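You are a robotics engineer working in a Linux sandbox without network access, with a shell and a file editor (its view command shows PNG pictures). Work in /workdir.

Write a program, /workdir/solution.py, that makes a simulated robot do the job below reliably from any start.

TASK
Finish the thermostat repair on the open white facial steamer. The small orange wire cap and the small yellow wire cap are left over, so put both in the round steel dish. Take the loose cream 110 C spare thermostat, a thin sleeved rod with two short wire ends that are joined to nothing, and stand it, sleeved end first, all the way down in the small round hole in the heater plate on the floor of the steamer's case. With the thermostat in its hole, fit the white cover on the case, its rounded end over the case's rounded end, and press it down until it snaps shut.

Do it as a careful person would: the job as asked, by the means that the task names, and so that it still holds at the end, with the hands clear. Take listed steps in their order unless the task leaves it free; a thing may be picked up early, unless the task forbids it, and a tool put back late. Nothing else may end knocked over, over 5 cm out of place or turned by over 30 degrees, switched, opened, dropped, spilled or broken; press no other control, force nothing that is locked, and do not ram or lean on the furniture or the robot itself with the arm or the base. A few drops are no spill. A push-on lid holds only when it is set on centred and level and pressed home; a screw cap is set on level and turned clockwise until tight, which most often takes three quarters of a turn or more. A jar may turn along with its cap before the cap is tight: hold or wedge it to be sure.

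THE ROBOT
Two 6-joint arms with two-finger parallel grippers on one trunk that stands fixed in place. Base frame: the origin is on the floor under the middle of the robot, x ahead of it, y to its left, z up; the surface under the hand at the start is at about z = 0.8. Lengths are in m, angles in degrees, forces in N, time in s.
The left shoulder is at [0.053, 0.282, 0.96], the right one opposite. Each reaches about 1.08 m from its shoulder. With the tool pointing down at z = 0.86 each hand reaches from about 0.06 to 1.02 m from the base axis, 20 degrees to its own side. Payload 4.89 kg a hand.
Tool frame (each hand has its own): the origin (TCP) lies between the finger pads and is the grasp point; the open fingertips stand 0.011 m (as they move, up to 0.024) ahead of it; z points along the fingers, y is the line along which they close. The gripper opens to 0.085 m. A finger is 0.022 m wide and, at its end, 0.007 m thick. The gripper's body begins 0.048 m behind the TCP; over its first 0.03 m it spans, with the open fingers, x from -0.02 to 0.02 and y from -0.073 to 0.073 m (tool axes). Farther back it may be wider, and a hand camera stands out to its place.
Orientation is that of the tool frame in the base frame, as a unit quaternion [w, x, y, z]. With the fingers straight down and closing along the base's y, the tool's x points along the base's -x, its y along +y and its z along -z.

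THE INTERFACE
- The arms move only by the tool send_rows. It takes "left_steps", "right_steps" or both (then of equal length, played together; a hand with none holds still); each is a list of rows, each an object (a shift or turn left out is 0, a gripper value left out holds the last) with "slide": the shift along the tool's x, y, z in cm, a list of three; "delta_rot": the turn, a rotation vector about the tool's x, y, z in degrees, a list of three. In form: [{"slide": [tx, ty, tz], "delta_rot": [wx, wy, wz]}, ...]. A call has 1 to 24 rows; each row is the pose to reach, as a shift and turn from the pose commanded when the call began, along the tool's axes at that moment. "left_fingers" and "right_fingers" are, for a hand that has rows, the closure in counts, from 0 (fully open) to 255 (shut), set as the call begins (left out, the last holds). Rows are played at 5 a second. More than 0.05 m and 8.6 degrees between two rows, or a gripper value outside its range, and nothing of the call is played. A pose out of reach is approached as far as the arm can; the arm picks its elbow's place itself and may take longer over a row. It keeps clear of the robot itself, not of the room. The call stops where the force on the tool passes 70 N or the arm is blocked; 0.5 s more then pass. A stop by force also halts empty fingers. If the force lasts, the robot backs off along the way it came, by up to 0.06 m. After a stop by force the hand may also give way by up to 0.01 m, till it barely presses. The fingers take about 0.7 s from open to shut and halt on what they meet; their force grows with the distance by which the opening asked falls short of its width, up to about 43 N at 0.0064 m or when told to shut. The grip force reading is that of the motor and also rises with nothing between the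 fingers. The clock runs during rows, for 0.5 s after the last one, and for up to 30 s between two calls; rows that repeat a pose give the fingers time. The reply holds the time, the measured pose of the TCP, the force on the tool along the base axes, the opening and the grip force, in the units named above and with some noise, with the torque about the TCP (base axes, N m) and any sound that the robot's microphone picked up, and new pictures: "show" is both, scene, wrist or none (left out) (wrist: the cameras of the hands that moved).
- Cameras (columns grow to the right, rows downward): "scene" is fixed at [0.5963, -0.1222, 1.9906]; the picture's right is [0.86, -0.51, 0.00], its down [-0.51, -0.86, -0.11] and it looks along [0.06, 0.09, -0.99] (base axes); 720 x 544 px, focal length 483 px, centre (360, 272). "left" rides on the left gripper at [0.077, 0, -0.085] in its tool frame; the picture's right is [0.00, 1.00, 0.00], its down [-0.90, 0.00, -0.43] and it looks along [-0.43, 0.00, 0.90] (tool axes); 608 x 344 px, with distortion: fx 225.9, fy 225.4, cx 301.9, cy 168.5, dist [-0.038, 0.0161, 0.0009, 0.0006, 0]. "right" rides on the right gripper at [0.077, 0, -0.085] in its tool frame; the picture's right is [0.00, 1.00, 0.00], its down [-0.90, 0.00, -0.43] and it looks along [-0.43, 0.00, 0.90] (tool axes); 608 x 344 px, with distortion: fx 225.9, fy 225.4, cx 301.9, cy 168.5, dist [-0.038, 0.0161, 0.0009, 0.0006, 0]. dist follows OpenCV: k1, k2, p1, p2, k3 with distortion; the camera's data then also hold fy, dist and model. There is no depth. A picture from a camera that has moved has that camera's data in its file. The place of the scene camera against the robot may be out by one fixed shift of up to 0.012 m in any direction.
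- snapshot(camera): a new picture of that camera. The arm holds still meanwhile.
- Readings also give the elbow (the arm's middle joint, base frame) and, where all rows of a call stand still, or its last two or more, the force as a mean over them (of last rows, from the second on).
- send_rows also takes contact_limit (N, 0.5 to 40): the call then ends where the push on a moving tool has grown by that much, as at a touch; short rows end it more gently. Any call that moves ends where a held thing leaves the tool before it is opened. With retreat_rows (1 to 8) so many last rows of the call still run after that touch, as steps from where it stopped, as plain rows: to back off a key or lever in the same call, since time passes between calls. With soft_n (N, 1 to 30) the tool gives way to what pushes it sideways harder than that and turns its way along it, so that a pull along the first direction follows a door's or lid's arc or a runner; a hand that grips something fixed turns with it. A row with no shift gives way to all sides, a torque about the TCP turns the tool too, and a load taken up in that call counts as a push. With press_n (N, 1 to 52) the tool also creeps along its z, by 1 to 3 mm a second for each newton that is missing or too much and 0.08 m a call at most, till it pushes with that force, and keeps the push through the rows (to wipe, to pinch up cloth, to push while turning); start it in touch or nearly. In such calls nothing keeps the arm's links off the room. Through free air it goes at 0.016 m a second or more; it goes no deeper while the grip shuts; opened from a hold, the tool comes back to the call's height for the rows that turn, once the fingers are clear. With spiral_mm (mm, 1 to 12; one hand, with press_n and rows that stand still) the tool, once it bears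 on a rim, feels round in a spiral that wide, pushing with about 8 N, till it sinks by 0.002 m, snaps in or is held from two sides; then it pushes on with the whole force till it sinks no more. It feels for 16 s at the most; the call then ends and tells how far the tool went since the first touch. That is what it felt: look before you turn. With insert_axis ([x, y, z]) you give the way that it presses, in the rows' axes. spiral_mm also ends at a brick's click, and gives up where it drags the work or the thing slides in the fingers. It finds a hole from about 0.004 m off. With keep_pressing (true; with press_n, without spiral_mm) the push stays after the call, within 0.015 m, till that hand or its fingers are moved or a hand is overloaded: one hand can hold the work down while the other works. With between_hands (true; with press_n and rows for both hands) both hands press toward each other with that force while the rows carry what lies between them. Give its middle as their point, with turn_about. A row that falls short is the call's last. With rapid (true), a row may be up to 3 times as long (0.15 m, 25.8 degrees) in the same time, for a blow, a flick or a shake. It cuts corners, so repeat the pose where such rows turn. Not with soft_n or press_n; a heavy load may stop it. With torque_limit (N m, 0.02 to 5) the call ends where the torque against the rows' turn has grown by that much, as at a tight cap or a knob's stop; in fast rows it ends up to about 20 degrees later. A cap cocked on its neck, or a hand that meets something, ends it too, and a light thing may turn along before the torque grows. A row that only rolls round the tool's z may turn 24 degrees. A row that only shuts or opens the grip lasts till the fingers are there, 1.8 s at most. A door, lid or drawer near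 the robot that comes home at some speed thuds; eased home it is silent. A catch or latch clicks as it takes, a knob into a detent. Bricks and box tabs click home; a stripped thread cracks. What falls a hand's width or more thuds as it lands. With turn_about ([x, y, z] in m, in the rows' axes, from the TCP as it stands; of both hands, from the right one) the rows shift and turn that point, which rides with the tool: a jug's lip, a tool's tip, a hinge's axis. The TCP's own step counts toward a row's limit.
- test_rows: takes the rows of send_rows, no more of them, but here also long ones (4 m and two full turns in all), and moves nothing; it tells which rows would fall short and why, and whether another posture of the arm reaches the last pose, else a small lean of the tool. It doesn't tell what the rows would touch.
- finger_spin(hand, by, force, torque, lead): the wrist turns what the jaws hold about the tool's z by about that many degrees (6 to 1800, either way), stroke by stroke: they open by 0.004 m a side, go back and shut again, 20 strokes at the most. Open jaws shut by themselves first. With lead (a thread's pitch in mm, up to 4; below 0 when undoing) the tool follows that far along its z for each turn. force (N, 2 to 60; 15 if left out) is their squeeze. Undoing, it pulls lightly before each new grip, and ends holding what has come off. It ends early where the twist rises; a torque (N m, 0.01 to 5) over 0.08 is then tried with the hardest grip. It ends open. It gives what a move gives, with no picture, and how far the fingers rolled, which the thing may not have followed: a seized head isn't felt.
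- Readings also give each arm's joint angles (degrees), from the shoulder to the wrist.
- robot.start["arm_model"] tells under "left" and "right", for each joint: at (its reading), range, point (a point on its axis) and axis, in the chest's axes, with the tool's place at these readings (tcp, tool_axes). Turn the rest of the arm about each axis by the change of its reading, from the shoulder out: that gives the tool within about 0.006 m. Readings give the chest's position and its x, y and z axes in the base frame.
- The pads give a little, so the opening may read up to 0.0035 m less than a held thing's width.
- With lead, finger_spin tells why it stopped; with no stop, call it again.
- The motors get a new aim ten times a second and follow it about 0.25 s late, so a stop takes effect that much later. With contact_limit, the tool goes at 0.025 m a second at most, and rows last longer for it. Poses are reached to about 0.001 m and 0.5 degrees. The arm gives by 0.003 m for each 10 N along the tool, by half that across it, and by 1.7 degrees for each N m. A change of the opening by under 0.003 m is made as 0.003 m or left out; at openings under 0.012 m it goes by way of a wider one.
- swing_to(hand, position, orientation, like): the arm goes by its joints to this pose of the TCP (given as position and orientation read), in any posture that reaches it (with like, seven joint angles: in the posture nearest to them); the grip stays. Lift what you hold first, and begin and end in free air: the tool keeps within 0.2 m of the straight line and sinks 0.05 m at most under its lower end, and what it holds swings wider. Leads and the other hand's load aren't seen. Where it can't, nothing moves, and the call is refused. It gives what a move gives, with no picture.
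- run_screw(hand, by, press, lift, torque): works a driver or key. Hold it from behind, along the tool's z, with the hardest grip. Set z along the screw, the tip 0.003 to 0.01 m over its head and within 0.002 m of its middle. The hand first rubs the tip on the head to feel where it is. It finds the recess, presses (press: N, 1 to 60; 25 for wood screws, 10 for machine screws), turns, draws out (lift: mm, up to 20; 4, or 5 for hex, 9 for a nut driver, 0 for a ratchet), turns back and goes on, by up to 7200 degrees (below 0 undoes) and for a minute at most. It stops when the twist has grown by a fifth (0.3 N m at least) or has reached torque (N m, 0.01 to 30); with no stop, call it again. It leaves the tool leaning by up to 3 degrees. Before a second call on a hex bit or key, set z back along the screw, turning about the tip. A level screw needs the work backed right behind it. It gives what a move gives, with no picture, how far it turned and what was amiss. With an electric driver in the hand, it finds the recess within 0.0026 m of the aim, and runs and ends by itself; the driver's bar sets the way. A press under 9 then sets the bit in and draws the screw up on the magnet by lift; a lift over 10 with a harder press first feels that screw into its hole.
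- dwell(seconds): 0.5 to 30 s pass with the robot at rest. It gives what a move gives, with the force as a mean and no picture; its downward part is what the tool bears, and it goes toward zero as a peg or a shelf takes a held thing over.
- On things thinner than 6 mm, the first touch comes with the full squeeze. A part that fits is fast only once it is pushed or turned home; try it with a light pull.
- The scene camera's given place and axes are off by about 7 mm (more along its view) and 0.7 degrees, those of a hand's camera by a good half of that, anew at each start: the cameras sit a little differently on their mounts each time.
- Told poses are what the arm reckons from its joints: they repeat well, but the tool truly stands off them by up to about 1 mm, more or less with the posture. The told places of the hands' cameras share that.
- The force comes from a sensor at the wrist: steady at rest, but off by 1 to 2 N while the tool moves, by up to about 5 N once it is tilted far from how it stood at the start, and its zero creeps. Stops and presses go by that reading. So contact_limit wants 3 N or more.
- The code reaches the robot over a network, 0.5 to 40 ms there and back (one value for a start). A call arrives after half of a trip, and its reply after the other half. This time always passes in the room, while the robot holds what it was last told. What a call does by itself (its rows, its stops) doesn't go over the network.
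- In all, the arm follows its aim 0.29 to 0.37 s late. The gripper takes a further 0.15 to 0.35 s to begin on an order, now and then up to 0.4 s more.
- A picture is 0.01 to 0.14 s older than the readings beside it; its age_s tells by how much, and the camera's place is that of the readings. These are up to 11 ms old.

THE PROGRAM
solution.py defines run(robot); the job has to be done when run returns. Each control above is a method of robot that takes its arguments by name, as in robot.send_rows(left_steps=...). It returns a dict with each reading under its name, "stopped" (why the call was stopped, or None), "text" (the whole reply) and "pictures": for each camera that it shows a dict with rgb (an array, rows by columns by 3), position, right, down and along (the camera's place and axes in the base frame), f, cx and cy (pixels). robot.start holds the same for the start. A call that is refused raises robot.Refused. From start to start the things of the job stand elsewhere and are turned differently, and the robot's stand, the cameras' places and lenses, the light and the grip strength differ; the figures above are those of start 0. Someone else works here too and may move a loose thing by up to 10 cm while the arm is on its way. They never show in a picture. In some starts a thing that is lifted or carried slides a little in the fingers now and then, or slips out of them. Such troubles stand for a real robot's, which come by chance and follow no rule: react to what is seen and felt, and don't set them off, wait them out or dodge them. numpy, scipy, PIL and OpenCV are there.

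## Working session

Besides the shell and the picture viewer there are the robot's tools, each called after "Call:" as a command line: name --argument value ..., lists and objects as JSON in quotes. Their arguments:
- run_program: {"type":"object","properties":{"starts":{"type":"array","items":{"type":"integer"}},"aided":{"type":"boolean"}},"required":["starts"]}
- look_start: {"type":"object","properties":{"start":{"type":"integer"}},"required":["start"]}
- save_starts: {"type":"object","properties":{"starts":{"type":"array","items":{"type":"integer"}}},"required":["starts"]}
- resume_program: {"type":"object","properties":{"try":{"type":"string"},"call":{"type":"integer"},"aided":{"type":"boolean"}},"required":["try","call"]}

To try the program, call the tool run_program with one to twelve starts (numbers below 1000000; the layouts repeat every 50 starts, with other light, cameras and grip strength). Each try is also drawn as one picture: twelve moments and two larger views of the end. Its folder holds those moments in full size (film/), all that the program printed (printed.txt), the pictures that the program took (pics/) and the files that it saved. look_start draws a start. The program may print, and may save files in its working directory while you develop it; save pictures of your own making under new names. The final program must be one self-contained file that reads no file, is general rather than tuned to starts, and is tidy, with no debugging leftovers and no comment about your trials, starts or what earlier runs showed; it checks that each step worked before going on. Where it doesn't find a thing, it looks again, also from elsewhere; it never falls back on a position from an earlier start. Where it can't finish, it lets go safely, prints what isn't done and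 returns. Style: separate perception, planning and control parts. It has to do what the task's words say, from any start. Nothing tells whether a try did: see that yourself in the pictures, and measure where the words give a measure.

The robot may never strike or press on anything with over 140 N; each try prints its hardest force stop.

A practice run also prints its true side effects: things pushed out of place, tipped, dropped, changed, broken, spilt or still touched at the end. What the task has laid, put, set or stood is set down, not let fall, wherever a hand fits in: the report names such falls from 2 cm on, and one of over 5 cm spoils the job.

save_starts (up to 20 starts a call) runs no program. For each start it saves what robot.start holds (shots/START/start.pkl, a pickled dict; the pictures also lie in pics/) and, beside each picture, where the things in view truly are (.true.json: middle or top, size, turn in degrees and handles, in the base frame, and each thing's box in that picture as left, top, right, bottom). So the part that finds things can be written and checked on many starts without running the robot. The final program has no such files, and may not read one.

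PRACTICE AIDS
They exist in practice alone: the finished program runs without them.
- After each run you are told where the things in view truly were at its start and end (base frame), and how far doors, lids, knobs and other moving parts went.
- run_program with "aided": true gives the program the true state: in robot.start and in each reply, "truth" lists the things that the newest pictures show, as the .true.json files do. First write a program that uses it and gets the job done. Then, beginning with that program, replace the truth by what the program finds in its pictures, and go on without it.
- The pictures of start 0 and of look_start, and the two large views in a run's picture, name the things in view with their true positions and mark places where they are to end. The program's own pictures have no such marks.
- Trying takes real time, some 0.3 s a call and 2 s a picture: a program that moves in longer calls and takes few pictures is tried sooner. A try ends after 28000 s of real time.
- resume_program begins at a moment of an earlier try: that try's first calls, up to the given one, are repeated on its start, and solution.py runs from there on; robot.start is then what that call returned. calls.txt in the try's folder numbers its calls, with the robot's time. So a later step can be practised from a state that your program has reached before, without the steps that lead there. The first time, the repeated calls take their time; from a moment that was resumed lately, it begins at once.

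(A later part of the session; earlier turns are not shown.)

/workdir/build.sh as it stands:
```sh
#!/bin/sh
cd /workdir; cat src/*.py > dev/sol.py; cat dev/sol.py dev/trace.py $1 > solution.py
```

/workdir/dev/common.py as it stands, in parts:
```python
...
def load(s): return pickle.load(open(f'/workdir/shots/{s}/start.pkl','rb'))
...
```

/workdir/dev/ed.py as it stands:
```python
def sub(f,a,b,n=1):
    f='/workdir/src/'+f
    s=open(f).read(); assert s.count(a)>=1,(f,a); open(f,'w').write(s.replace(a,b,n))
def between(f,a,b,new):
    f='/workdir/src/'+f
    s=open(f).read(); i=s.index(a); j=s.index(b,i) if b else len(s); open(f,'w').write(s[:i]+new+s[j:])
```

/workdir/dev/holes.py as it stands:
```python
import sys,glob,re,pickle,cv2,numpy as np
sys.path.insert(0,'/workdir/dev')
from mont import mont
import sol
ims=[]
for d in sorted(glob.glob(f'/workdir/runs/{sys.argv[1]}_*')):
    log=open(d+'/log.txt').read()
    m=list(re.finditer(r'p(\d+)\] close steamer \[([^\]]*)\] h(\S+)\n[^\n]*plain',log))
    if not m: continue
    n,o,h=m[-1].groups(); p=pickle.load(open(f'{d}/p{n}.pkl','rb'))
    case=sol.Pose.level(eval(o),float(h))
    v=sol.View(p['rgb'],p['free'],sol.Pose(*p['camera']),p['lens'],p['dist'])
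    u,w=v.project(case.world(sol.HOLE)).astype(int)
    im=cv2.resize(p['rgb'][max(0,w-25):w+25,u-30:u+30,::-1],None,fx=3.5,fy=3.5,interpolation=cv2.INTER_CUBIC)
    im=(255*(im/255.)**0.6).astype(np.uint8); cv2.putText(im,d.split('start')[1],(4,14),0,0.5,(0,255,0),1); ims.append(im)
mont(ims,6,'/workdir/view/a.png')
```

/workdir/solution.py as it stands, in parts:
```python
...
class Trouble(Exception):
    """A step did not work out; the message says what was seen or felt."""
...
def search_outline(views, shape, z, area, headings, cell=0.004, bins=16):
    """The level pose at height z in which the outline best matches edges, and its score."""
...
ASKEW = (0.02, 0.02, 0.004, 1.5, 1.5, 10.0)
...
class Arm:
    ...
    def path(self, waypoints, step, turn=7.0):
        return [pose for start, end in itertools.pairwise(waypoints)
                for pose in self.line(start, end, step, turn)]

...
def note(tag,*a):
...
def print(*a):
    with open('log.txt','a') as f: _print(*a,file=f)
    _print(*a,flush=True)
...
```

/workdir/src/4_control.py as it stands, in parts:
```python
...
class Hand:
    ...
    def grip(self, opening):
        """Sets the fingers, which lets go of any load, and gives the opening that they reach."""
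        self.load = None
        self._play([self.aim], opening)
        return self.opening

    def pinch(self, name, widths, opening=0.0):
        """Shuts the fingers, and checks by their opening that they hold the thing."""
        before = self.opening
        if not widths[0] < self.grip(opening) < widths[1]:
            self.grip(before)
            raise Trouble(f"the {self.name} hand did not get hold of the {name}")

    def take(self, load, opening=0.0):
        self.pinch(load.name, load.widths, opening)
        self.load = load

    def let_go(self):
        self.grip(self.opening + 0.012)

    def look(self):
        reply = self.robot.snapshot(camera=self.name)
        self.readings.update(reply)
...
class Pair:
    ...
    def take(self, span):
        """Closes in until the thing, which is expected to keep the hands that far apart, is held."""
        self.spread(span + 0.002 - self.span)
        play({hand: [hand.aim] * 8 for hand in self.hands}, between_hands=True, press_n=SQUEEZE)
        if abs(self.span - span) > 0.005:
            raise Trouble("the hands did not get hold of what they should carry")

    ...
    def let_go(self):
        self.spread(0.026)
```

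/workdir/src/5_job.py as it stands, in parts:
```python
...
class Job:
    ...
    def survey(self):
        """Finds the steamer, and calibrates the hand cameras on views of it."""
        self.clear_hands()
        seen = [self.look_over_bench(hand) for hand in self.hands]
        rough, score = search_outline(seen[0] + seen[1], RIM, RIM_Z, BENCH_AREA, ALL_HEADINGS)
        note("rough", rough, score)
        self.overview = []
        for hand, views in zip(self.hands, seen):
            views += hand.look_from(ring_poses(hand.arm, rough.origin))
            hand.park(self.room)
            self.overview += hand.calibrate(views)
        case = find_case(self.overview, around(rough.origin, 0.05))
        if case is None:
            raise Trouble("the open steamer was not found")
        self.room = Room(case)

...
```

```bash
cd /workdir
python3 - <<'EOF'
import sys; sys.path.insert(0,'dev')
from ed import sub, between
between('4_control.py','    def pinch(','    def let_go(','''    def take(self, load, opening=0.0):
        """Shuts the fingers, and checks by their opening that they hold the thing."""
        before = self.opening
        if not load.widths[0] < self.grip(opening) < load.widths[1]:
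            self.grip(before)
            raise Trouble(f"the {self.name} hand did not get hold of the {load.name}")
        self.load = load

''')
sub('5_job.py','rough, score = search_outline(seen','rough, _ = search_outline(seen')
sub('5_job.py','note("rough", rough, score)','note("rough", rough)')
EOF
cat > final.sh <<'EOF'
#!/bin/sh
cd /workdir; cat src/*.py | grep -v '^ *note(' | sed -e :a -e '/^\n*$/{$d;N;ba' -e '}' > solution.py
EOF
chmod +x final.sh; ./final.sh; python3 -m pyflakes solution.py 2>&1 | head; python3 - <<'EOF'
import ast,re,collections
s=open('/workdir/solution.py').read(); t=ast.parse(s)
names=[n.name for n in ast.walk(t) if isinstance(n,(ast.FunctionDef,ast.ClassDef))]+[x.id for n in t.body if isinstance(n,ast.Assign) for x in n.targets if isinstance(x,ast.Name)]
print([n for n in set(names) if len(re.findall(r'\b'+n+r'\b',s))<2])
print(len(s.splitlines()), [(i+1,len(l)) for i,l in enumerate(s.splitlines()) if len(l)>104])
print(re.findall(r'truth|note\(|open\(',s))
for f in ast.walk(t):
    if isinstance(f,ast.FunctionDef):
        st={n.id for n in ast.walk(f) if isinstance(n,ast.Name) and isinstance(n.ctx,ast.Store)}|{a.arg for a in f.args.args}
        ld={n.id for n in ast.walk(f) if isinstance(n,ast.Name) and isinstance(n.ctx,ast.Load)}
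        if st-ld-{'_','self'}: print(f.name,st-ld-{'_','self'})
EOF
./build.sh
```

```text
python3.13: No module named pyflakes
['__matmul__', 'run']
1562 [(110, 107), (779, 108), (1002, 106), (1082, 106), (1403, 107), (1472, 107)]
['open(', 'open(']
sight_rods {'count'}
```

Call:
run_program --starts '[217,218,219,220,221,222,223,224,225,227,228,237]'

```text
start 217: the program ran to its end; ended at 453 s after 307 calls; force stops 0; side effects: none; picture: runs/047_start217/film.png
truly, at the start (base frame, m): wire cap middle [0.894, 0.317, 0.81], turned 96.0 degrees; steel parts dish middle [0.291, 0.182, 0.821], turned 15.0 degrees; wire cap middle [0.902, 0.277, 0.81], turned 79.0 degrees; spare thermostat middle [0.401, -0.15, 0.804], turned 90.0 degrees; heater hole top [0.673, 0.01, 0.819], turned -90.0 degrees; facial steamer middle [0.645, -0.007, 0.875], turned -90.0 degrees; heat knob middle [0.545, -0.024, 0.889], turned to 35.0 degrees (shut -35.0, open 35.0); arm set screw middle [0.641, -0.041, 0.886], turned to 0.0 degrees (shut 0.0, open 540.0); steam nozzle middle [0.645, -0.25, 0.87], turned to 0.0 degrees (shut 0.0, open 90.0); front strap screw middle [0.621, -0.048, 0.86], turned to 0.0 degrees (shut 0.0, open 540.0); steamer power switch middle [0.542, 0.031, 0.884], turned to -25.0 degrees (shut -25.0, open 25.0); wired thermostat middle [0.596, -0.032, 0.844], turned 177.0 degrees; thermostat lead middle [0.614, -0.004, 0.861]; insulating tape middle [0.65, 0.335, 0.814], turned 50.0 degrees; red wire splice middle [0.655, 0.002, 0.882], turned 106.0 degrees; white lamp lead middle [0.619, 0.076, 0.881]
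truly, at the end (base frame, m): wire cap middle [0.297, 0.197, 0.819], turned 68.0 degrees; steel parts dish middle [0.291, 0.182, 0.821], turned 15.0 degrees; wire cap middle [0.285, 0.166, 0.819], turned 68.0 degrees; facial steamer middle [0.645, -0.008, 0.875], turned -90.0 degrees; pliers middle [0.559, -0.518, 0.808], turned -15.0 degrees; steamer cord middle [0.543, 0.491, 0.807]; blackened fuse middle [0.62, 0.47, 0.803], turned -11.0 degrees; fuse tester middle [0.63, 0.68, 0.818], turned -90.0 degrees; insulation offcut middle [0.55, -0.35, 0.802], turned 30.0 degrees
truly, parts that move: heat knob turns from -35 (shut) to 35 (open) degrees: 35 at the start, 35 to 35 on the way, 35 at the end; arm set screw turns from 0 (shut) to 540 (open) degrees: 0 at the start, 0 to 0 on the way, 0 at the end; steam nozzle turns from 0 (shut) to 90 (open) degrees: 0 at the start, 0 to 0 on the way, 0 at the end; front strap screw turns from 0 (shut) to 540 (open) degrees: 0 at the start, 0 to 0 on the way, 0 at the end; steamer power switch turns from -25 (shut) to 25 (open) degrees: -25 at the start, -25 to -25 on the way, -25 at the end; fuse test button slides from 0 (shut) to 2 (open) mm: -0 at the start, -0 to -0 on the way, -0 at the end; breaker test button slides from 0 (shut) to 2 (open) mm: -0 at the start, -0 to -0 on the way, -0 at the end; outlet breaker turns from -25 (shut) to 25 (open) degrees: 25 at the start, 25 to 25 on the way, 25 at the end
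Done: find the open steamer.
Done: put both wire caps in the dish.
Done: stand the spare thermostat in the hole.
[441 p47]    ! left None snap [0.645, -0.0201, 0.9926] h179.77 0.0000
Done: fit the cover and snap it shut.

start 218: the program ran to its end; ended at 593 s after 400 calls; force stops 1, the hardest at 86 N; side effects: none; picture: runs/047_start218/film.png
truly, at the start (base frame, m): wire cap middle [0.894, 0.366, 0.81], turned 96.0 degrees; steel parts dish middle [0.316, 0.167, 0.821], turned -135.0 degrees; wire cap middle [0.902, 0.327, 0.81], turned 79.0 degrees; spare thermostat middle [0.401, -0.1, 0.804], turned 90.0 degrees; heater hole top [0.673, 0.06, 0.819], turned -90.0 degrees; facial steamer middle [0.645, 0.042, 0.875], turned -90.0 degrees; steam nozzle middle [0.645, -0.2, 0.87], turned to 0.0 degrees (shut 0.0, open 90.0); insulation offcut middle [0.595, -0.345, 0.802], turned 110.0 degrees; insulation offcut middle [0.55, -0.3, 0.802], turned 30.0 degrees; insulating tape middle [0.65, 0.385, 0.814], turned 50.0 degrees; arm set screw middle [0.641, 0.008, 0.886], turned to 0.0 degrees (shut 0.0, open 540.0); white switch lead middle [0.605, 0.113, 0.9]; white lamp lead middle [0.619, 0.126, 0.881]; pliers middle [0.559, -0.468, 0.808], turned -15.0 degrees; heat knob middle [0.545, 0.026, 0.889], turned to 35.0 degrees (shut -35.0, open 35.0); blackened fuse middle [0.62, 0.52, 0.803], turned -11.0 degrees
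truly, at the end (base frame, m): wire cap middle [0.323, 0.186, 0.819], turned 67.0 degrees; steel parts dish middle [0.316, 0.167, 0.821], turned -135.0 degrees; wire cap middle [0.309, 0.151, 0.819], turned 67.0 degrees; facial steamer middle [0.644, 0.044, 0.875], turned -89.0 degrees; steamer cord middle [0.542, 0.541, 0.807]; pliers middle [0.559, -0.468, 0.808], turned -15.0 degrees; blackened fuse middle [0.62, 0.52, 0.803], turned -11.0 degrees
truly, parts that move: steam nozzle turns from 0 (shut) to 90 (open) degrees: 0 at the start, 0 to 0 on the way, 0 at the end; arm set screw turns from 0 (shut) to 540 (open) degrees: 0 at the start, 0 to 0 on the way, 0 at the end; heat knob turns from -35 (shut) to 35 (open) degrees: 35 at the start, 35 to 35 on the way, 35 at the end; work lamp switch turns from -25 (shut) to 25 (open) degrees: 25 at the start, 25 to 25 on the way, 25 at the end; fuse test button slides from 0 (shut) to 2 (open) mm: -0 at the start, -0 to -0 on the way, -0 at the end; steamer power switch turns from -25 (shut) to 25 (open) degrees: -25 at the start, -25 to -25 on the way, -25 at the end; rear strap screw turns from 0 (shut) to 540 (open) degrees: 0 at the start, 0 to 0 on the way, 0 at the end; front strap screw turns from 0 (shut) to 540 (open) degrees: 0 at the start, 0 to 0 on the way, 0 at the end
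Done: find the open steamer.
Done: put both wire caps in the dish.
Done: stand the spare thermostat in the hole.
Trouble: the right hand met something.
[373 p43]    ! right stopped in row 6 (right hand): the held thing left the tool; the commanded pose is now the measured one None [0.8141, -0.0683, 0.8353] h92.10 0.0000
Trouble: the cover slipped out of the right hand.
[424 p46]    ! right stopped in row 7 (right hand): the force on the tool passed its limit at 86 N (the readings are from after the None [0.8136, -0.0623, 0.835] h92.18 0.0120
Trouble: the right hand met something.
[553 p53]    ! left stopped in row 4 (left hand): the held thing left the tool; the commanded pose is now the measured one None [0.6405, 0.1743, 0.9636] h-89.55 0.0403
[553 p53]    ! right stopped in row 4 (left hand): the held thing left the tool; the commanded pose is now the measured one None [0.6459, -0.092, 0.9642] h89.72 0.0504
[580 p54]    ! left None snap [0.6454, 0.0312, 0.9928] h-178.85 0.0000
Done: fit the cover and snap it shut.

start 219: the program ran to its end; ended at 425 s after 296 calls; force stops 0; side effects: none; picture: runs/047_start219/film.png
truly, at the start (base frame, m): wire cap middle [0.894, 0.266, 0.81], turned 96.0 degrees; steel parts dish middle [0.341, 0.065, 0.821], turned 90.0 degrees; wire cap middle [0.902, 0.227, 0.81], turned 79.0 degrees; spare thermostat middle [0.401, -0.2, 0.804], turned 90.0 degrees; heater hole top [0.673, -0.04, 0.819], turned -90.0 degrees; facial steamer middle [0.645, -0.058, 0.875], turned -90.0 degrees; steam nozzle middle [0.645, -0.3, 0.87], turned to 0.0 degrees (shut 0.0, open 90.0); heat knob middle [0.545, -0.074, 0.889], turned to 35.0 degrees (shut -35.0, open 35.0); white switch lead middle [0.605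, 0.013, 0.9]; white lamp lead middle [0.619, 0.026, 0.881]; steamer power switch middle [0.542, -0.019, 0.884], turned to -25.0 degrees (shut -25.0, open 25.0); red wire splice middle [0.655, -0.048, 0.882], turned 106.0 degrees; wired thermostat middle [0.596, -0.082, 0.844], turned 177.0 degrees; thermostat lead middle [0.614, -0.054, 0.861]; red wire middle [0.646, -0.01, 0.884]; blue wire middle [0.661, 0.014, 0.871]
truly, at the end (base frame, m): wire cap middle [0.351, 0.078, 0.819], turned 55.0 degrees; steel parts dish middle [0.341, 0.065, 0.821], turned 90.0 degrees; wire cap middle [0.331, 0.05, 0.819], turned 56.0 degrees; facial steamer middle [0.645, -0.058, 0.875], turned -90.0 degrees; pliers middle [0.559, -0.568, 0.808], turned -15.0 degrees; steamer cord middle [0.543, 0.441, 0.807]; insulation offcut middle [0.55, -0.4, 0.802], turned 30.0 degrees; insulation offcut middle [0.595, -0.445, 0.802], turned 110.0 degrees
truly, parts that move: steam nozzle turns from 0 (shut) to 90 (open) degrees: 0 at the start, 0 to 0 on the way, 0 at the end; heat knob turns from -35 (shut) to 35 (open) degrees: 35 at the start, 35 to 35 on the way, 35 at the end; steamer power switch turns from -25 (shut) to 25 (open) degrees: -25 at the start, -25 to -25 on the way, -25 at the end; fuse test button slides from 0 (shut) to 2 (open) mm: -0 at the start, -0 to -0 on the way, -0 at the end; breaker test button slides from 0 (shut) to 2 (open) mm: -0 at the start, -0 to -0 on the way, -0 at the end; outlet breaker turns from -25 (shut) to 25 (open) degrees: 25 at the start, 25 to 25 on the way, 25 at the end; front strap screw turns from 0 (shut) to 540 (open) degrees: 0 at the start, 0 to 0 on the way, 0 at the end; work lamp switch turns from -25 (shut) to 25 (open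) degrees: 25 at the start, 25 to 25 on the way, 25 at the end
Done: find the open steamer.
Done: put both wire caps in the dish.
Done: stand the spare thermostat in the hole.
[414 p44]    ! left None snap [0.644, -0.0715, 0.9925] h179.66 0.0000
Done: fit the cover and snap it shut.

start 220: the program ran to its end; ended at 425 s after 302 calls; force stops 0; side effects: none; picture: runs/047_start220/film.png
truly, at the start (base frame, m): wire cap middle [0.894, 0.316, 0.81], turned 96.0 degrees; steel parts dish middle [0.329, 0.144, 0.821], turned -31.0 degrees; wire cap middle [0.902, 0.277, 0.81], turned 79.0 degrees; spare thermostat middle [0.401, -0.15, 0.804], turned 90.0 degrees; heater hole top [0.673, 0.01, 0.819], turned -90.0 degrees; facial steamer middle [0.645, -0.008, 0.875], turned -90.0 degrees; steam nozzle middle [0.645, -0.25, 0.87], turned to 0.0 degrees (shut 0.0, open 90.0); white switch lead middle [0.605, 0.063, 0.9]; white lamp lead middle [0.619, 0.076, 0.881]; insulation offcut middle [0.595, -0.395, 0.802], turned 110.0 degrees; insulation offcut middle [0.55, -0.35, 0.802], turned 30.0 degrees; insulating tape middle [0.65, 0.335, 0.814], turned 50.0 degrees; steamer power switch middle [0.542, 0.031, 0.884], turned to -25.0 degrees (shut -25.0, open 25.0); blue wire middle [0.661, 0.064, 0.871]; red wire middle [0.646, 0.04, 0.884]; brown wire middle [0.619, 0.055, 0.851]
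truly, at the end (base frame, m): wire cap middle [0.336, 0.158, 0.819], turned 65.0 degrees; steel parts dish middle [0.329, 0.144, 0.821], turned -31.0 degrees; wire cap middle [0.322, 0.127, 0.819], turned 65.0 degrees; facial steamer middle [0.645, -0.008, 0.875], turned -90.0 degrees; pliers middle [0.559, -0.518, 0.808], turned -15.0 degrees; steamer cord middle [0.544, 0.491, 0.807]; blackened fuse middle [0.62, 0.47, 0.803], turned -11.0 degrees; insulation offcut middle [0.55, -0.35, 0.802], turned 30.0 degrees
truly, parts that move: steam nozzle turns from 0 (shut) to 90 (open) degrees: 0 at the start, 0 to 0 on the way, 0 at the end; steamer power switch turns from -25 (shut) to 25 (open) degrees: -25 at the start, -25 to -25 on the way, -25 at the end; arm set screw turns from 0 (shut) to 540 (open) degrees: 0 at the start, 0 to 0 on the way, 0 at the end; heat knob turns from -35 (shut) to 35 (open) degrees: 35 at the start, 35 to 35 on the way, 35 at the end; fuse test button slides from 0 (shut) to 2 (open) mm: -0 at the start, -0 to -0 on the way, -0 at the end; breaker test button slides from 0 (shut) to 2 (open) mm: -0 at the start, -0 to -0 on the way, -0 at the end; outlet breaker turns from -25 (shut) to 25 (open) degrees: 25 at the start, 25 to 25 on the way, 25 at the end; front strap screw turns from 0 (shut) to 540 (open) degrees: 0 at the start, 0 to 0 on the way, 0 at the end
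Done: find the open steamer.
Done: put both wire caps in the dish.
Done: stand the spare thermostat in the hole.
[412 p47]    ! left None snap [0.6468, -0.0199, 0.9939] h-179.77 0.0000
Done: fit the cover and snap it shut.

start 221: the program ran to its end; ended at 432 s after 301 calls; force stops 0; side effects: none; picture: runs/047_start221/film.png
truly, at the start (base frame, m): wire cap middle [0.894, 0.316, 0.81], turned 96.0 degrees; steel parts dish middle [0.323, 0.255, 0.821], turned -92.0 degrees; wire cap middle [0.902, 0.277, 0.81], turned 79.0 degrees; spare thermostat middle [0.401, -0.15, 0.804], turned 90.0 degrees; heater hole top [0.673, 0.01, 0.819], turned -90.0 degrees; facial steamer middle [0.645, -0.008, 0.875], turned -90.0 degrees; steam nozzle middle [0.645, -0.25, 0.87], turned to 0.0 degrees (shut 0.0, open 90.0); heat knob middle [0.545, -0.024, 0.889], turned to 35.0 degrees (shut -35.0, open 35.0); white switch lead middle [0.605, 0.063, 0.9]; insulating tape middle [0.65, 0.335, 0.814], turned 50.0 degrees; white lamp lead middle [0.619, 0.076, 0.881]; steamer power switch middle [0.542, 0.031, 0.884], turned to -25.0 degrees (shut -25.0, open 25.0); wired thermostat middle [0.596, -0.032, 0.844], turned 177.0 degrees; thermostat lead middle [0.614, -0.004, 0.861]; red wire splice middle [0.655, 0.002, 0.882], turned 106.0 degrees; blue wire middle [0.661, 0.064, 0.871]
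truly, at the end (base frame, m): wire cap middle [0.321, 0.238, 0.819], turned 83.0 degrees; steel parts dish middle [0.323, 0.255, 0.821], turned -92.0 degrees; wire cap middle [0.325, 0.272, 0.819], turned 83.0 degrees; facial steamer middle [0.645, -0.008, 0.875], turned -90.0 degrees; pliers middle [0.559, -0.518, 0.808], turned -15.0 degrees; steamer cord middle [0.544, 0.491, 0.807]; fuse test button middle [0.594, 0.68, 0.831], slid to -0.0 (shut 0.0, open 0.002); blackened fuse middle [0.62, 0.47, 0.803], turned -11.0 degrees; fuse tester middle [0.63, 0.68, 0.818], turned -90.0 degrees; insulation offcut middle [0.55, -0.35, 0.802], turned 30.0 degrees
truly, parts that move: steam nozzle turns from 0 (shut) to 90 (open) degrees: 0 at the start, 0 to 0 on the way, 0 at the end; heat knob turns from -35 (shut) to 35 (open) degrees: 35 at the start, 35 to 35 on the way, 35 at the end; steamer power switch turns from -25 (shut) to 25 (open) degrees: -25 at the start, -25 to -25 on the way, -25 at the end; fuse test button slides from 0 (shut) to 2 (open) mm: -0 at the start, -0 to -0 on the way, -0 at the end; breaker test button slides from 0 (shut) to 2 (open) mm: -0 at the start, -0 to -0 on the way, -0 at the end; outlet breaker turns from -25 (shut) to 25 (open) degrees: 25 at the start, 25 to 25 on the way, 25 at the end; work lamp switch turns from -25 (shut) to 25 (open) degrees: 25 at the start, 25 to 25 on the way, 25 at the end; arm set screw turns from 0 (shut) to 540 (open) degrees: 0 at the start, 0 to 0 on the way, 0 at the end
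Done: find the open steamer.
Done: put both wire caps in the dish.
Done: stand the spare thermostat in the hole.
[420 p47]    ! left None snap [0.6447, -0.0199, 0.9926] h179.66 0.0000
Done: fit the cover and snap it shut.

start 222: the program ran to its end; ended at 436 s after 289 calls; force stops 0; side effects: none; picture: runs/047_start222/film.png
truly, at the start (base frame, m): wire cap middle [0.894, 0.366, 0.81], turned 96.0 degrees; steel parts dish middle [0.284, 0.264, 0.821], turned -80.0 degrees; wire cap middle [0.902, 0.327, 0.81], turned 79.0 degrees; spare thermostat middle [0.401, -0.1, 0.804], turned 90.0 degrees; heater hole top [0.673, 0.06, 0.819], turned -90.0 degrees; facial steamer middle [0.645, 0.042, 0.875], turned -90.0 degrees; steam nozzle middle [0.645, -0.2, 0.87], turned to 0.0 degrees (shut 0.0, open 90.0); insulating tape middle [0.65, 0.385, 0.814], turned 50.0 degrees; arm set screw middle [0.641, 0.008, 0.886], turned to 0.0 degrees (shut 0.0, open 540.0); heat knob middle [0.545, 0.026, 0.889], turned to 35.0 degrees (shut -35.0, open 35.0); blackened fuse middle [0.62, 0.52, 0.803], turned -11.0 degrees; front strap screw middle [0.621, 0.002, 0.86], turned to 0.0 degrees (shut 0.0, open 540.0); steamer cord middle [0.543, 0.541, 0.807]; insulation offcut middle [0.55, -0.3, 0.802], turned 30.0 degrees; wired thermostat middle [0.596, 0.018, 0.844], turned 177.0 degrees; steamer plug middle [0.736, 0.585, 0.818], turned -90.0 degrees
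truly, at the end (base frame, m): wire cap middle [0.286, 0.28, 0.819], turned 84.0 degrees; steel parts dish middle [0.284, 0.264, 0.821], turned -80.0 degrees; wire cap middle [0.283, 0.245, 0.819], turned 84.0 degrees; facial steamer middle [0.645, 0.042, 0.875], turned -90.0 degrees; steamer cord middle [0.544, 0.541, 0.807]; pliers middle [0.559, -0.468, 0.808], turned -15.0 degrees; fuse test button middle [0.594, 0.73, 0.831], slid to -0.0 (shut 0.0, open 0.002); blackened fuse middle [0.62, 0.52, 0.803], turned -11.0 degrees
truly, parts that move: steam nozzle turns from 0 (shut) to 90 (open) degrees: 0 at the start, 0 to 0 on the way, 0 at the end; arm set screw turns from 0 (shut) to 540 (open) degrees: 0 at the start, 0 to 0 on the way, 0 at the end; heat knob turns from -35 (shut) to 35 (open) degrees: 35 at the start, 35 to 35 on the way, 35 at the end; front strap screw turns from 0 (shut) to 540 (open) degrees: 0 at the start, 0 to 0 on the way, 0 at the end; steamer power switch turns from -25 (shut) to 25 (open) degrees: -25 at the start, -25 to -25 on the way, -25 at the end; fuse test button slides from 0 (shut) to 2 (open) mm: -0 at the start, -0 to -0 on the way, -0 at the end; work lamp switch turns from -25 (shut) to 25 (open) degrees: 25 at the start, 25 to 25 on the way, 25 at the end; rear strap screw turns from 0 (shut) to 540 (open) degrees: 0 at the start, 0 to 0 on the way, 0 at the end
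Done: find the open steamer.
Done: put both wire caps in the dish.
Done: stand the spare thermostat in the hole.
[424 p45]    ! left None snap [0.6446, 0.0291, 0.9924] h179.43 0.0000
Done: fit the cover and snap it shut.

start 223: the program ran to its end; ended at 448 s after 320 calls; force stops 0; side effects: none; picture: runs/047_start223/film.png
truly, at the start (base frame, m): wire cap middle [0.894, 0.316, 0.81], turned 96.0 degrees; steel parts dish middle [0.353, 0.061, 0.821], turned -32.0 degrees; wire cap middle [0.902, 0.277, 0.81], turned 79.0 degrees; spare thermostat middle [0.401, -0.15, 0.804], turned 90.0 degrees; heater hole top [0.673, 0.01, 0.819], turned -90.0 degrees; facial steamer middle [0.645, -0.008, 0.875], turned -90.0 degrees; steam nozzle middle [0.645, -0.25, 0.87], turned to 0.0 degrees (shut 0.0, open 90.0); arm set screw middle [0.641, -0.042, 0.886], turned to 0.0 degrees (shut 0.0, open 540.0); front strap screw middle [0.621, -0.048, 0.86], turned to 0.0 degrees (shut 0.0, open 540.0); heat knob middle [0.545, -0.024, 0.889], turned to 35.0 degrees (shut -35.0, open 35.0); red wire splice middle [0.655, 0.002, 0.882], turned 106.0 degrees; wired thermostat middle [0.596, -0.032, 0.844], turned 177.0 degrees; insulation offcut middle [0.55, -0.35, 0.802], turned 30.0 degrees; thermostat lead middle [0.614, -0.004, 0.861]; white switch lead middle [0.605, 0.063, 0.9]; insulation offcut middle [0.595, -0.395, 0.802], turned 110.0 degrees
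truly, at the end (base frame, m): wire cap middle [0.363, 0.075, 0.819], turned 56.0 degrees; steel parts dish middle [0.353, 0.061, 0.821], turned -32.0 degrees; wire cap middle [0.344, 0.047, 0.819], turned 56.0 degrees; facial steamer middle [0.645, -0.008, 0.875], turned -90.0 degrees; pliers middle [0.559, -0.518, 0.808], turned -15.0 degrees; steamer cord middle [0.544, 0.491, 0.807]; blackened fuse middle [0.62, 0.47, 0.803], turned -11.0 degrees; fuse tester middle [0.63, 0.68, 0.818], turned -90.0 degrees; insulation offcut middle [0.55, -0.35, 0.802], turned 30.0 degrees
truly, parts that move: steam nozzle turns from 0 (shut) to 90 (open) degrees: 0 at the start, 0 to 0 on the way, 0 at the end; arm set screw turns from 0 (shut) to 540 (open) degrees: 0 at the start, 0 to 0 on the way, 0 at the end; front strap screw turns from 0 (shut) to 540 (open) degrees: 0 at the start, 0 to 0 on the way, 0 at the end; heat knob turns from -35 (shut) to 35 (open) degrees: 35 at the start, 35 to 35 on the way, 35 at the end; fuse test button slides from 0 (shut) to 2 (open) mm: -0 at the start, -0 to -0 on the way, -0 at the end; steamer power switch turns from -25 (shut) to 25 (open) degrees: -25 at the start, -25 to -25 on the way, -25 at the end; breaker test button slides from 0 (shut) to 2 (open) mm: -0 at the start, -0 to -0 on the way, -0 at the end; outlet breaker turns from -25 (shut) to 25 (open) degrees: 25 at the start, 25 to 25 on the way, 25 at the end
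Done: find the open steamer.
Done: put both wire caps in the dish.
Done: stand the spare thermostat in the hole.
[434 p47]    ! left None snap [0.6452, -0.0204, 0.9926] h179.54 0.0000
Done: fit the cover and snap it shut.

start 224: the program ran to its end; ended at 442 s after 305 calls; force stops 0; side effects: none; picture: runs/047_start224/film.png
truly, at the start (base frame, m): wire cap middle [0.894, 0.316, 0.81], turned 96.0 degrees; steel parts dish middle [0.303, 0.131, 0.821], turned 118.0 degrees; wire cap middle [0.902, 0.277, 0.81], turned 79.0 degrees; spare thermostat middle [0.401, -0.15, 0.804], turned 90.0 degrees; facial steamer middle [0.645, -0.008, 0.875], turned -90.0 degrees; steam nozzle middle [0.645, -0.25, 0.87], turned to 0.0 degrees (shut 0.0, open 90.0); heat knob middle [0.545, -0.024, 0.889], turned to 35.0 degrees (shut -35.0, open 35.0); insulation offcut middle [0.55, -0.35, 0.802], turned 30.0 degrees; arm set screw middle [0.641, -0.042, 0.886], turned to 0.0 degrees (shut 0.0, open 540.0); insulating tape middle [0.65, 0.335, 0.814], turned 50.0 degrees; steamer power switch middle [0.542, 0.031, 0.884], turned to -25.0 degrees (shut -25.0, open 25.0); thermostat lead middle [0.614, -0.004, 0.861]; red wire splice middle [0.655, 0.002, 0.882], turned 106.0 degrees; insulating tape middle [0.705, 0.195, 0.814], turned -70.0 degrees; blue wire middle [0.661, 0.064, 0.871]; blackened fuse middle [0.62, 0.47, 0.803], turned -11.0 degrees
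truly, at the end (base frame, m): wire cap middle [0.311, 0.146, 0.819], turned 61.0 degrees; steel parts dish middle [0.303, 0.131, 0.821], turned 118.0 degrees; wire cap middle [0.295, 0.117, 0.819], turned 61.0 degrees; facial steamer middle [0.645, -0.008, 0.875], turned -90.0 degrees; pliers middle [0.559, -0.518, 0.808], turned -15.0 degrees; steamer cord middle [0.544, 0.491, 0.807]; fuse test button middle [0.594, 0.68, 0.831], slid to -0.0 (shut 0.0, open 0.002); blackened fuse middle [0.62, 0.47, 0.803], turned -11.0 degrees; fuse tester middle [0.63, 0.68, 0.818], turned -90.0 degrees; insulation offcut middle [0.55, -0.35, 0.802], turned 30.0 degrees
truly, parts that move: steam nozzle turns from 0 (shut) to 90 (open) degrees: 0 at the start, 0 to 0 on the way, 0 at the end; heat knob turns from -35 (shut) to 35 (open) degrees: 35 at the start, 35 to 35 on the way, 35 at the end; arm set screw turns from 0 (shut) to 540 (open) degrees: 0 at the start, 0 to 0 on the way, 0 at the end; steamer power switch turns from -25 (shut) to 25 (open) degrees: -25 at the start, -25 to -25 on the way, -25 at the end; fuse test button slides from 0 (shut) to 2 (open) mm: -0 at the start, -0 to -0 on the way, -0 at the end; breaker test button slides from 0 (shut) to 2 (open) mm: -0 at the start, -0 to -0 on the way, -0 at the end; outlet breaker turns from -25 (shut) to 25 (open) degrees: 25 at the start, 25 to 25 on the way, 25 at the end; front strap screw turns from 0 (shut) to 540 (open) degrees: 0 at the start, 0 to 0 on the way, 0 at the end
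Done: find the open steamer.
Done: put both wire caps in the dish.
Done: stand the spare thermostat in the hole.
[385 p46]    ! left stopped in row 1 (left hand): the held thing left the tool; the commanded pose is now the measured one None [0.6465, 0.1175, 0.9922] h-90.56 0.0300
[385 p46]    ! right stopped in row 1 (left hand): the held thing left the tool; the commanded pose is now the measured one None [0.6423, -0.1358, 0.9921] h89.28 0.0515
Trouble: the hands lost their hold on the way.
[428 p48]    ! left None snap [0.6446, -0.0196, 0.9927] h-179.77 0.0000
Done: fit the cover and snap it shut.

start 225: the program ran to its end; ended at 499 s after 337 calls; force stops 0; side effects: none; picture: runs/047_start225/film.png
truly, at the start (base frame, m): wire cap middle [0.894, 0.267, 0.81], turned 96.0 degrees; steel parts dish middle [0.271, 0.145, 0.821], turned -69.0 degrees; wire cap middle [0.902, 0.227, 0.81], turned 79.0 degrees; spare thermostat middle [0.401, -0.2, 0.804], turned 90.0 degrees; heater hole top [0.673, -0.04, 0.819], turned -90.0 degrees; facial steamer middle [0.645, -0.057, 0.875], turned -90.0 degrees; insulating tape middle [0.65, 0.285, 0.814], turned 50.0 degrees; steam nozzle middle [0.645, -0.3, 0.87], turned to 0.0 degrees (shut 0.0, open 90.0); heat knob middle [0.545, -0.074, 0.889], turned to 35.0 degrees (shut -35.0, open 35.0); insulating tape middle [0.705, 0.145, 0.814], turned -70.0 degrees; blue wire middle [0.661, 0.014, 0.871]; red wire middle [0.646, -0.01, 0.884]; arm set screw middle [0.641, -0.091, 0.886], turned to 0.0 degrees (shut 0.0, open 540.0); steamer power switch middle [0.542, -0.019, 0.884], turned to -25.0 degrees (shut -25.0, open 25.0); blackened fuse middle [0.62, 0.42, 0.803], turned -11.0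 degrees; heater wire middle [0.662, -0.002, 0.857]
truly, at the end (base frame, m): wire cap middle [0.279, 0.16, 0.819], turned 60.0 degrees; steel parts dish middle [0.271, 0.145, 0.821], turned -69.0 degrees; wire cap middle [0.262, 0.131, 0.819], turned 60.0 degrees; facial steamer middle [0.645, -0.057, 0.875], turned -90.0 degrees; pliers middle [0.559, -0.568, 0.808], turned -15.0 degrees; steamer cord middle [0.544, 0.44, 0.807]; insulation offcut middle [0.55, -0.4, 0.802], turned 30.0 degrees; insulation offcut middle [0.595, -0.445, 0.802], turned 110.0 degrees
truly, parts that move: steam nozzle turns from 0 (shut) to 90 (open) degrees: 0 at the start, 0 to 0 on the way, 0 at the end; heat knob turns from -35 (shut) to 35 (open) degrees: 35 at the start, 35 to 35 on the way, 35 at the end; arm set screw turns from 0 (shut) to 540 (open) degrees: 0 at the start, 0 to 0 on the way, 0 at the end; steamer power switch turns from -25 (shut) to 25 (open) degrees: -25 at the start, -25 to -25 on the way, -25 at the end; fuse test button slides from 0 (shut) to 2 (open) mm: -0 at the start, -0 to -0 on the way, -0 at the end; breaker test button slides from 0 (shut) to 2 (open) mm: -0 at the start, -0 to -0 on the way, -0 at the end; outlet breaker turns from -25 (shut) to 25 (open) degrees: 25 at the start, 25 to 25 on the way, 25 at the end; front strap screw turns from 0 (shut) to 540 (open) degrees: 0 at the start, 0 to 0 on the way, 0 at the end
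Done: find the open steamer.
Done: put both wire caps in the dish.
Done: stand the spare thermostat in the hole.
Trouble: the cover slipped out of the right hand.
[453 p47]    ! left stopped in row 3 (left hand): the held thing left the tool; the commanded pose is now the measured one None [0.6473, 0.0741, 0.9648] h-90.15 0.0399
[453 p47]    ! right stopped in row 3 (left hand): the held thing left the tool; the commanded pose is now the measured one None [0.6472, -0.1953, 0.9676] h89.67 0.0504
[484 p48]    ! left None snap [0.6455, -0.0715, 0.994] h-179.77 0.0000
Done: fit the cover and snap it shut.

start 227: the program ran to its end; ended at 449 s after 309 calls; force stops 0; side effects: none; picture: runs/047_start227/film.png
truly, at the start (base frame, m): wire cap middle [0.894, 0.317, 0.81], turned 96.0 degrees; steel parts dish middle [0.313, 0.083, 0.821], turned 131.0 degrees; wire cap middle [0.902, 0.277, 0.81], turned 79.0 degrees; spare thermostat middle [0.401, -0.15, 0.804], turned 90.0 degrees; heater hole top [0.673, 0.01, 0.819], turned -90.0 degrees; facial steamer middle [0.645, -0.007, 0.875], turned -90.0 degrees; steam nozzle middle [0.645, -0.25, 0.87], turned to 0.0 degrees (shut 0.0, open 90.0); heat knob middle [0.545, -0.024, 0.889], turned to 35.0 degrees (shut -35.0, open 35.0); wired thermostat middle [0.596, -0.032, 0.844], turned 177.0 degrees; steamer power switch middle [0.542, 0.031, 0.884], turned to -25.0 degrees (shut -25.0, open 25.0); thermostat lead middle [0.614, -0.004, 0.861]; red wire splice middle [0.655, 0.002, 0.882], turned 106.0 degrees; insulation offcut middle [0.55, -0.35, 0.802], turned 30.0 degrees; red wire middle [0.646, 0.04, 0.884]; thermostat lead middle [0.599, 0.02, 0.842]; brown wire splice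 middle [0.619, 0.015, 0.842], turned 16.0 degrees
truly, at the end (base frame, m): wire cap middle [0.322, 0.098, 0.819], turned 55.0 degrees; steel parts dish middle [0.313, 0.083, 0.821], turned 131.0 degrees; wire cap middle [0.303, 0.069, 0.819], turned 55.0 degrees; facial steamer middle [0.645, -0.008, 0.875], turned -90.0 degrees; pliers middle [0.559, -0.518, 0.808], turned -15.0 degrees; steamer cord middle [0.543, 0.491, 0.807]; insulation offcut middle [0.55, -0.35, 0.802], turned 30.0 degrees
truly, parts that move: steam nozzle turns from 0 (shut) to 90 (open) degrees: 0 at the start, 0 to 0 on the way, 0 at the end; heat knob turns from -35 (shut) to 35 (open) degrees: 35 at the start, 35 to 35 on the way, 35 at the end; steamer power switch turns from -25 (shut) to 25 (open) degrees: -25 at the start, -25 to -25 on the way, -25 at the end; fuse test button slides from 0 (shut) to 2 (open) mm: -0 at the start, -0 to -0 on the way, -0 at the end; breaker test button slides from 0 (shut) to 2 (open) mm: -0 at the start, -0 to -0 on the way, -0 at the end; outlet breaker turns from -25 (shut) to 25 (open) degrees: 25 at the start, 25 to 25 on the way, 25 at the end; work lamp switch turns from -25 (shut) to 25 (open) degrees: 25 at the start, 25 to 25 on the way, 25 at the end; arm set screw turns from 0 (shut) to 540 (open) degrees: 0 at the start, 0 to 0 on the way, 0 at the end
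Done: find the open steamer.
Done: put both wire caps in the dish.
Done: stand the spare thermostat in the hole.
[437 p47]    ! left None snap [0.6461, -0.0191, 0.9926] h-179.66 0.0000
Done: fit the cover and snap it shut.

start 228: the program ran to its end; ended at 425 s after 292 calls; force stops 1, the hardest at 77 N; side effects: none; picture: runs/047_start228/film.png
truly, at the start (base frame, m): wire cap middle [0.894, 0.266, 0.81], turned 96.0 degrees; steel parts dish middle [0.319, 0.129, 0.821], turned 15.0 degrees; wire cap middle [0.902, 0.227, 0.81], turned 79.0 degrees; spare thermostat middle [0.401, -0.2, 0.804], turned 90.0 degrees; heater hole top [0.673, -0.04, 0.819], turned -90.0 degrees; facial steamer middle [0.645, -0.058, 0.875], turned -90.0 degrees; steam nozzle middle [0.645, -0.3, 0.87], turned to 0.0 degrees (shut 0.0, open 90.0); heat knob middle [0.545, -0.074, 0.889], turned to 35.0 degrees (shut -35.0, open 35.0); red wire splice middle [0.655, -0.048, 0.882], turned 106.0 degrees; wired thermostat middle [0.596, -0.082, 0.844], turned 177.0 degrees; thermostat lead middle [0.614, -0.054, 0.861]; steamer power switch middle [0.542, -0.019, 0.884], turned to -25.0 degrees (shut -25.0, open 25.0); white switch lead middle [0.605, 0.013, 0.9]; white lamp lead middle [0.619, 0.026, 0.881]; red wire middle [0.646, -0.01, 0.884]; thermostat lead middle [0.599, -0.03, 0.842]
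truly, at the end (base frame, m): wire cap middle [0.311, 0.115, 0.819], turned 62.0 degrees; steel parts dish middle [0.319, 0.129, 0.821], turned 15.0 degrees; wire cap middle [0.327, 0.145, 0.819], turned 62.0 degrees; facial steamer middle [0.646, -0.058, 0.875], turned -90.0 degrees; pliers middle [0.559, -0.568, 0.808], turned -15.0 degrees; steamer cord middle [0.544, 0.441, 0.807]; insulation offcut middle [0.55, -0.4, 0.802], turned 30.0 degrees; fuse tester middle [0.63, 0.63, 0.818], turned -90.0 degrees; insulation offcut middle [0.595, -0.445, 0.802], turned 110.0 degrees
truly, parts that move: steam nozzle turns from 0 (shut) to 90 (open) degrees: 0 at the start, 0 to 0 on the way, 0 at the end; heat knob turns from -35 (shut) to 35 (open) degrees: 35 at the start, 35 to 35 on the way, 35 at the end; steamer power switch turns from -25 (shut) to 25 (open) degrees: -25 at the start, -25 to -25 on the way, -25 at the end; fuse test button slides from 0 (shut) to 2 (open) mm: -0 at the start, -0 to -0 on the way, -0 at the end; breaker test button slides from 0 (shut) to 2 (open) mm: -0 at the start, -0 to -0 on the way, -0 at the end; outlet breaker turns from -25 (shut) to 25 (open) degrees: 25 at the start, 25 to 25 on the way, 25 at the end; arm set screw turns from 0 (shut) to 540 (open) degrees: 0 at the start, 0 to 0 on the way, 0 at the end; work lamp switch turns from -25 (shut) to 25 (open) degrees: 25 at the start, 25 to 25 on the way, 25 at the end
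Done: find the open steamer.
Done: put both wire caps in the dish.
Done: stand the spare thermostat in the hole.
[415 p44]    ! left stopped in row 1 (left hand): the force on the tool passed its limit at 77 N (the readings are from after the  snap [0.6471, -0.0712, 0.9932] h180.00 0.0000
Done: fit the cover and snap it shut.

start 237: the program ran to its end; ended at 565 s after 356 calls; force stops 0; side effects: none; picture: runs/047_start237/film.png
truly, at the start (base frame, m): wire cap middle [0.944, 0.316, 0.81], turned 96.0 degrees; steel parts dish middle [0.414, 0.083, 0.821], turned -3.0 degrees; wire cap middle [0.952, 0.277, 0.81], turned 79.0 degrees; spare thermostat middle [0.451, -0.15, 0.804], turned 90.0 degrees; heater hole top [0.723, 0.01, 0.819], turned -90.0 degrees; facial steamer middle [0.695, -0.008, 0.875], turned -90.0 degrees; heat knob middle [0.595, -0.024, 0.889], turned to 35.0 degrees (shut -35.0, open 35.0); steam nozzle middle [0.695, -0.25, 0.87], turned to 0.0 degrees (shut 0.0, open 90.0); steamer power switch middle [0.592, 0.031, 0.884], turned to -25.0 degrees (shut -25.0, open 25.0); wired thermostat middle [0.646, -0.032, 0.844], turned 177.0 degrees; thermostat lead middle [0.664, -0.004, 0.861]; red wire splice middle [0.705, 0.002, 0.882], turned 106.0 degrees; thermostat lead middle [0.649, 0.02, 0.842]; red wire middle [0.696, 0.04, 0.884]; heater wire middle [0.712, 0.048, 0.857]; blue wire middle [0.711, 0.064, 0.871]
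truly, at the end (base frame, m): wire cap middle [0.406, 0.067, 0.819], turned 62.0 degrees; steel parts dish middle [0.414, 0.083, 0.821], turned -3.0 degrees; wire cap middle [0.421, 0.097, 0.819], turned 62.0 degrees; facial steamer middle [0.695, -0.008, 0.875], turned -90.0 degrees; pliers middle [0.609, -0.518, 0.808], turned -15.0 degrees; steamer cord middle [0.594, 0.491, 0.807]
truly, parts that move: heat knob turns from -35 (shut) to 35 (open) degrees: 35 at the start, 35 to 35 on the way, 35 at the end; steam nozzle turns from 0 (shut) to 90 (open) degrees: 0 at the start, 0 to 0 on the way, 0 at the end; steamer power switch turns from -25 (shut) to 25 (open) degrees: -25 at the start, -25 to -25 on the way, -25 at the end; fuse test button slides from 0 (shut) to 2 (open) mm: -0 at the start, -0 to -0 on the way, -0 at the end; breaker test button slides from 0 (shut) to 2 (open) mm: -0 at the start, -0 to -0 on the way, -0 at the end; work lamp switch turns from -25 (shut) to 25 (open) degrees: 25 at the start, 25 to 25 on the way, 25 at the end; nose plate screw turns from 0 (shut) to 540 (open) degrees: 0 at the start, 0 to 0 on the way, 0 at the end; arm set screw turns from 0 (shut) to 540 (open) degrees: 0 at the start, 0 to 0 on the way, 0 at the end
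Done: find the open steamer.
Done: put both wire caps in the dish.
Done: stand the spare thermostat in the hole.
[323 p36]    ! right stopped in row 6 (right hand): the held thing left the tool; the commanded pose is now the measured one None [0.8664, -0.1657, 0.8338] h91.78 0.0000
Trouble: the cover slipped out of the right hand.
Trouble: the fingers did not come down on the bench.
[551 p49]    ! left None snap [0.6971, -0.0201, 0.9932] h179.88 0.0000
Done: fit the cover and snap it shut.
```

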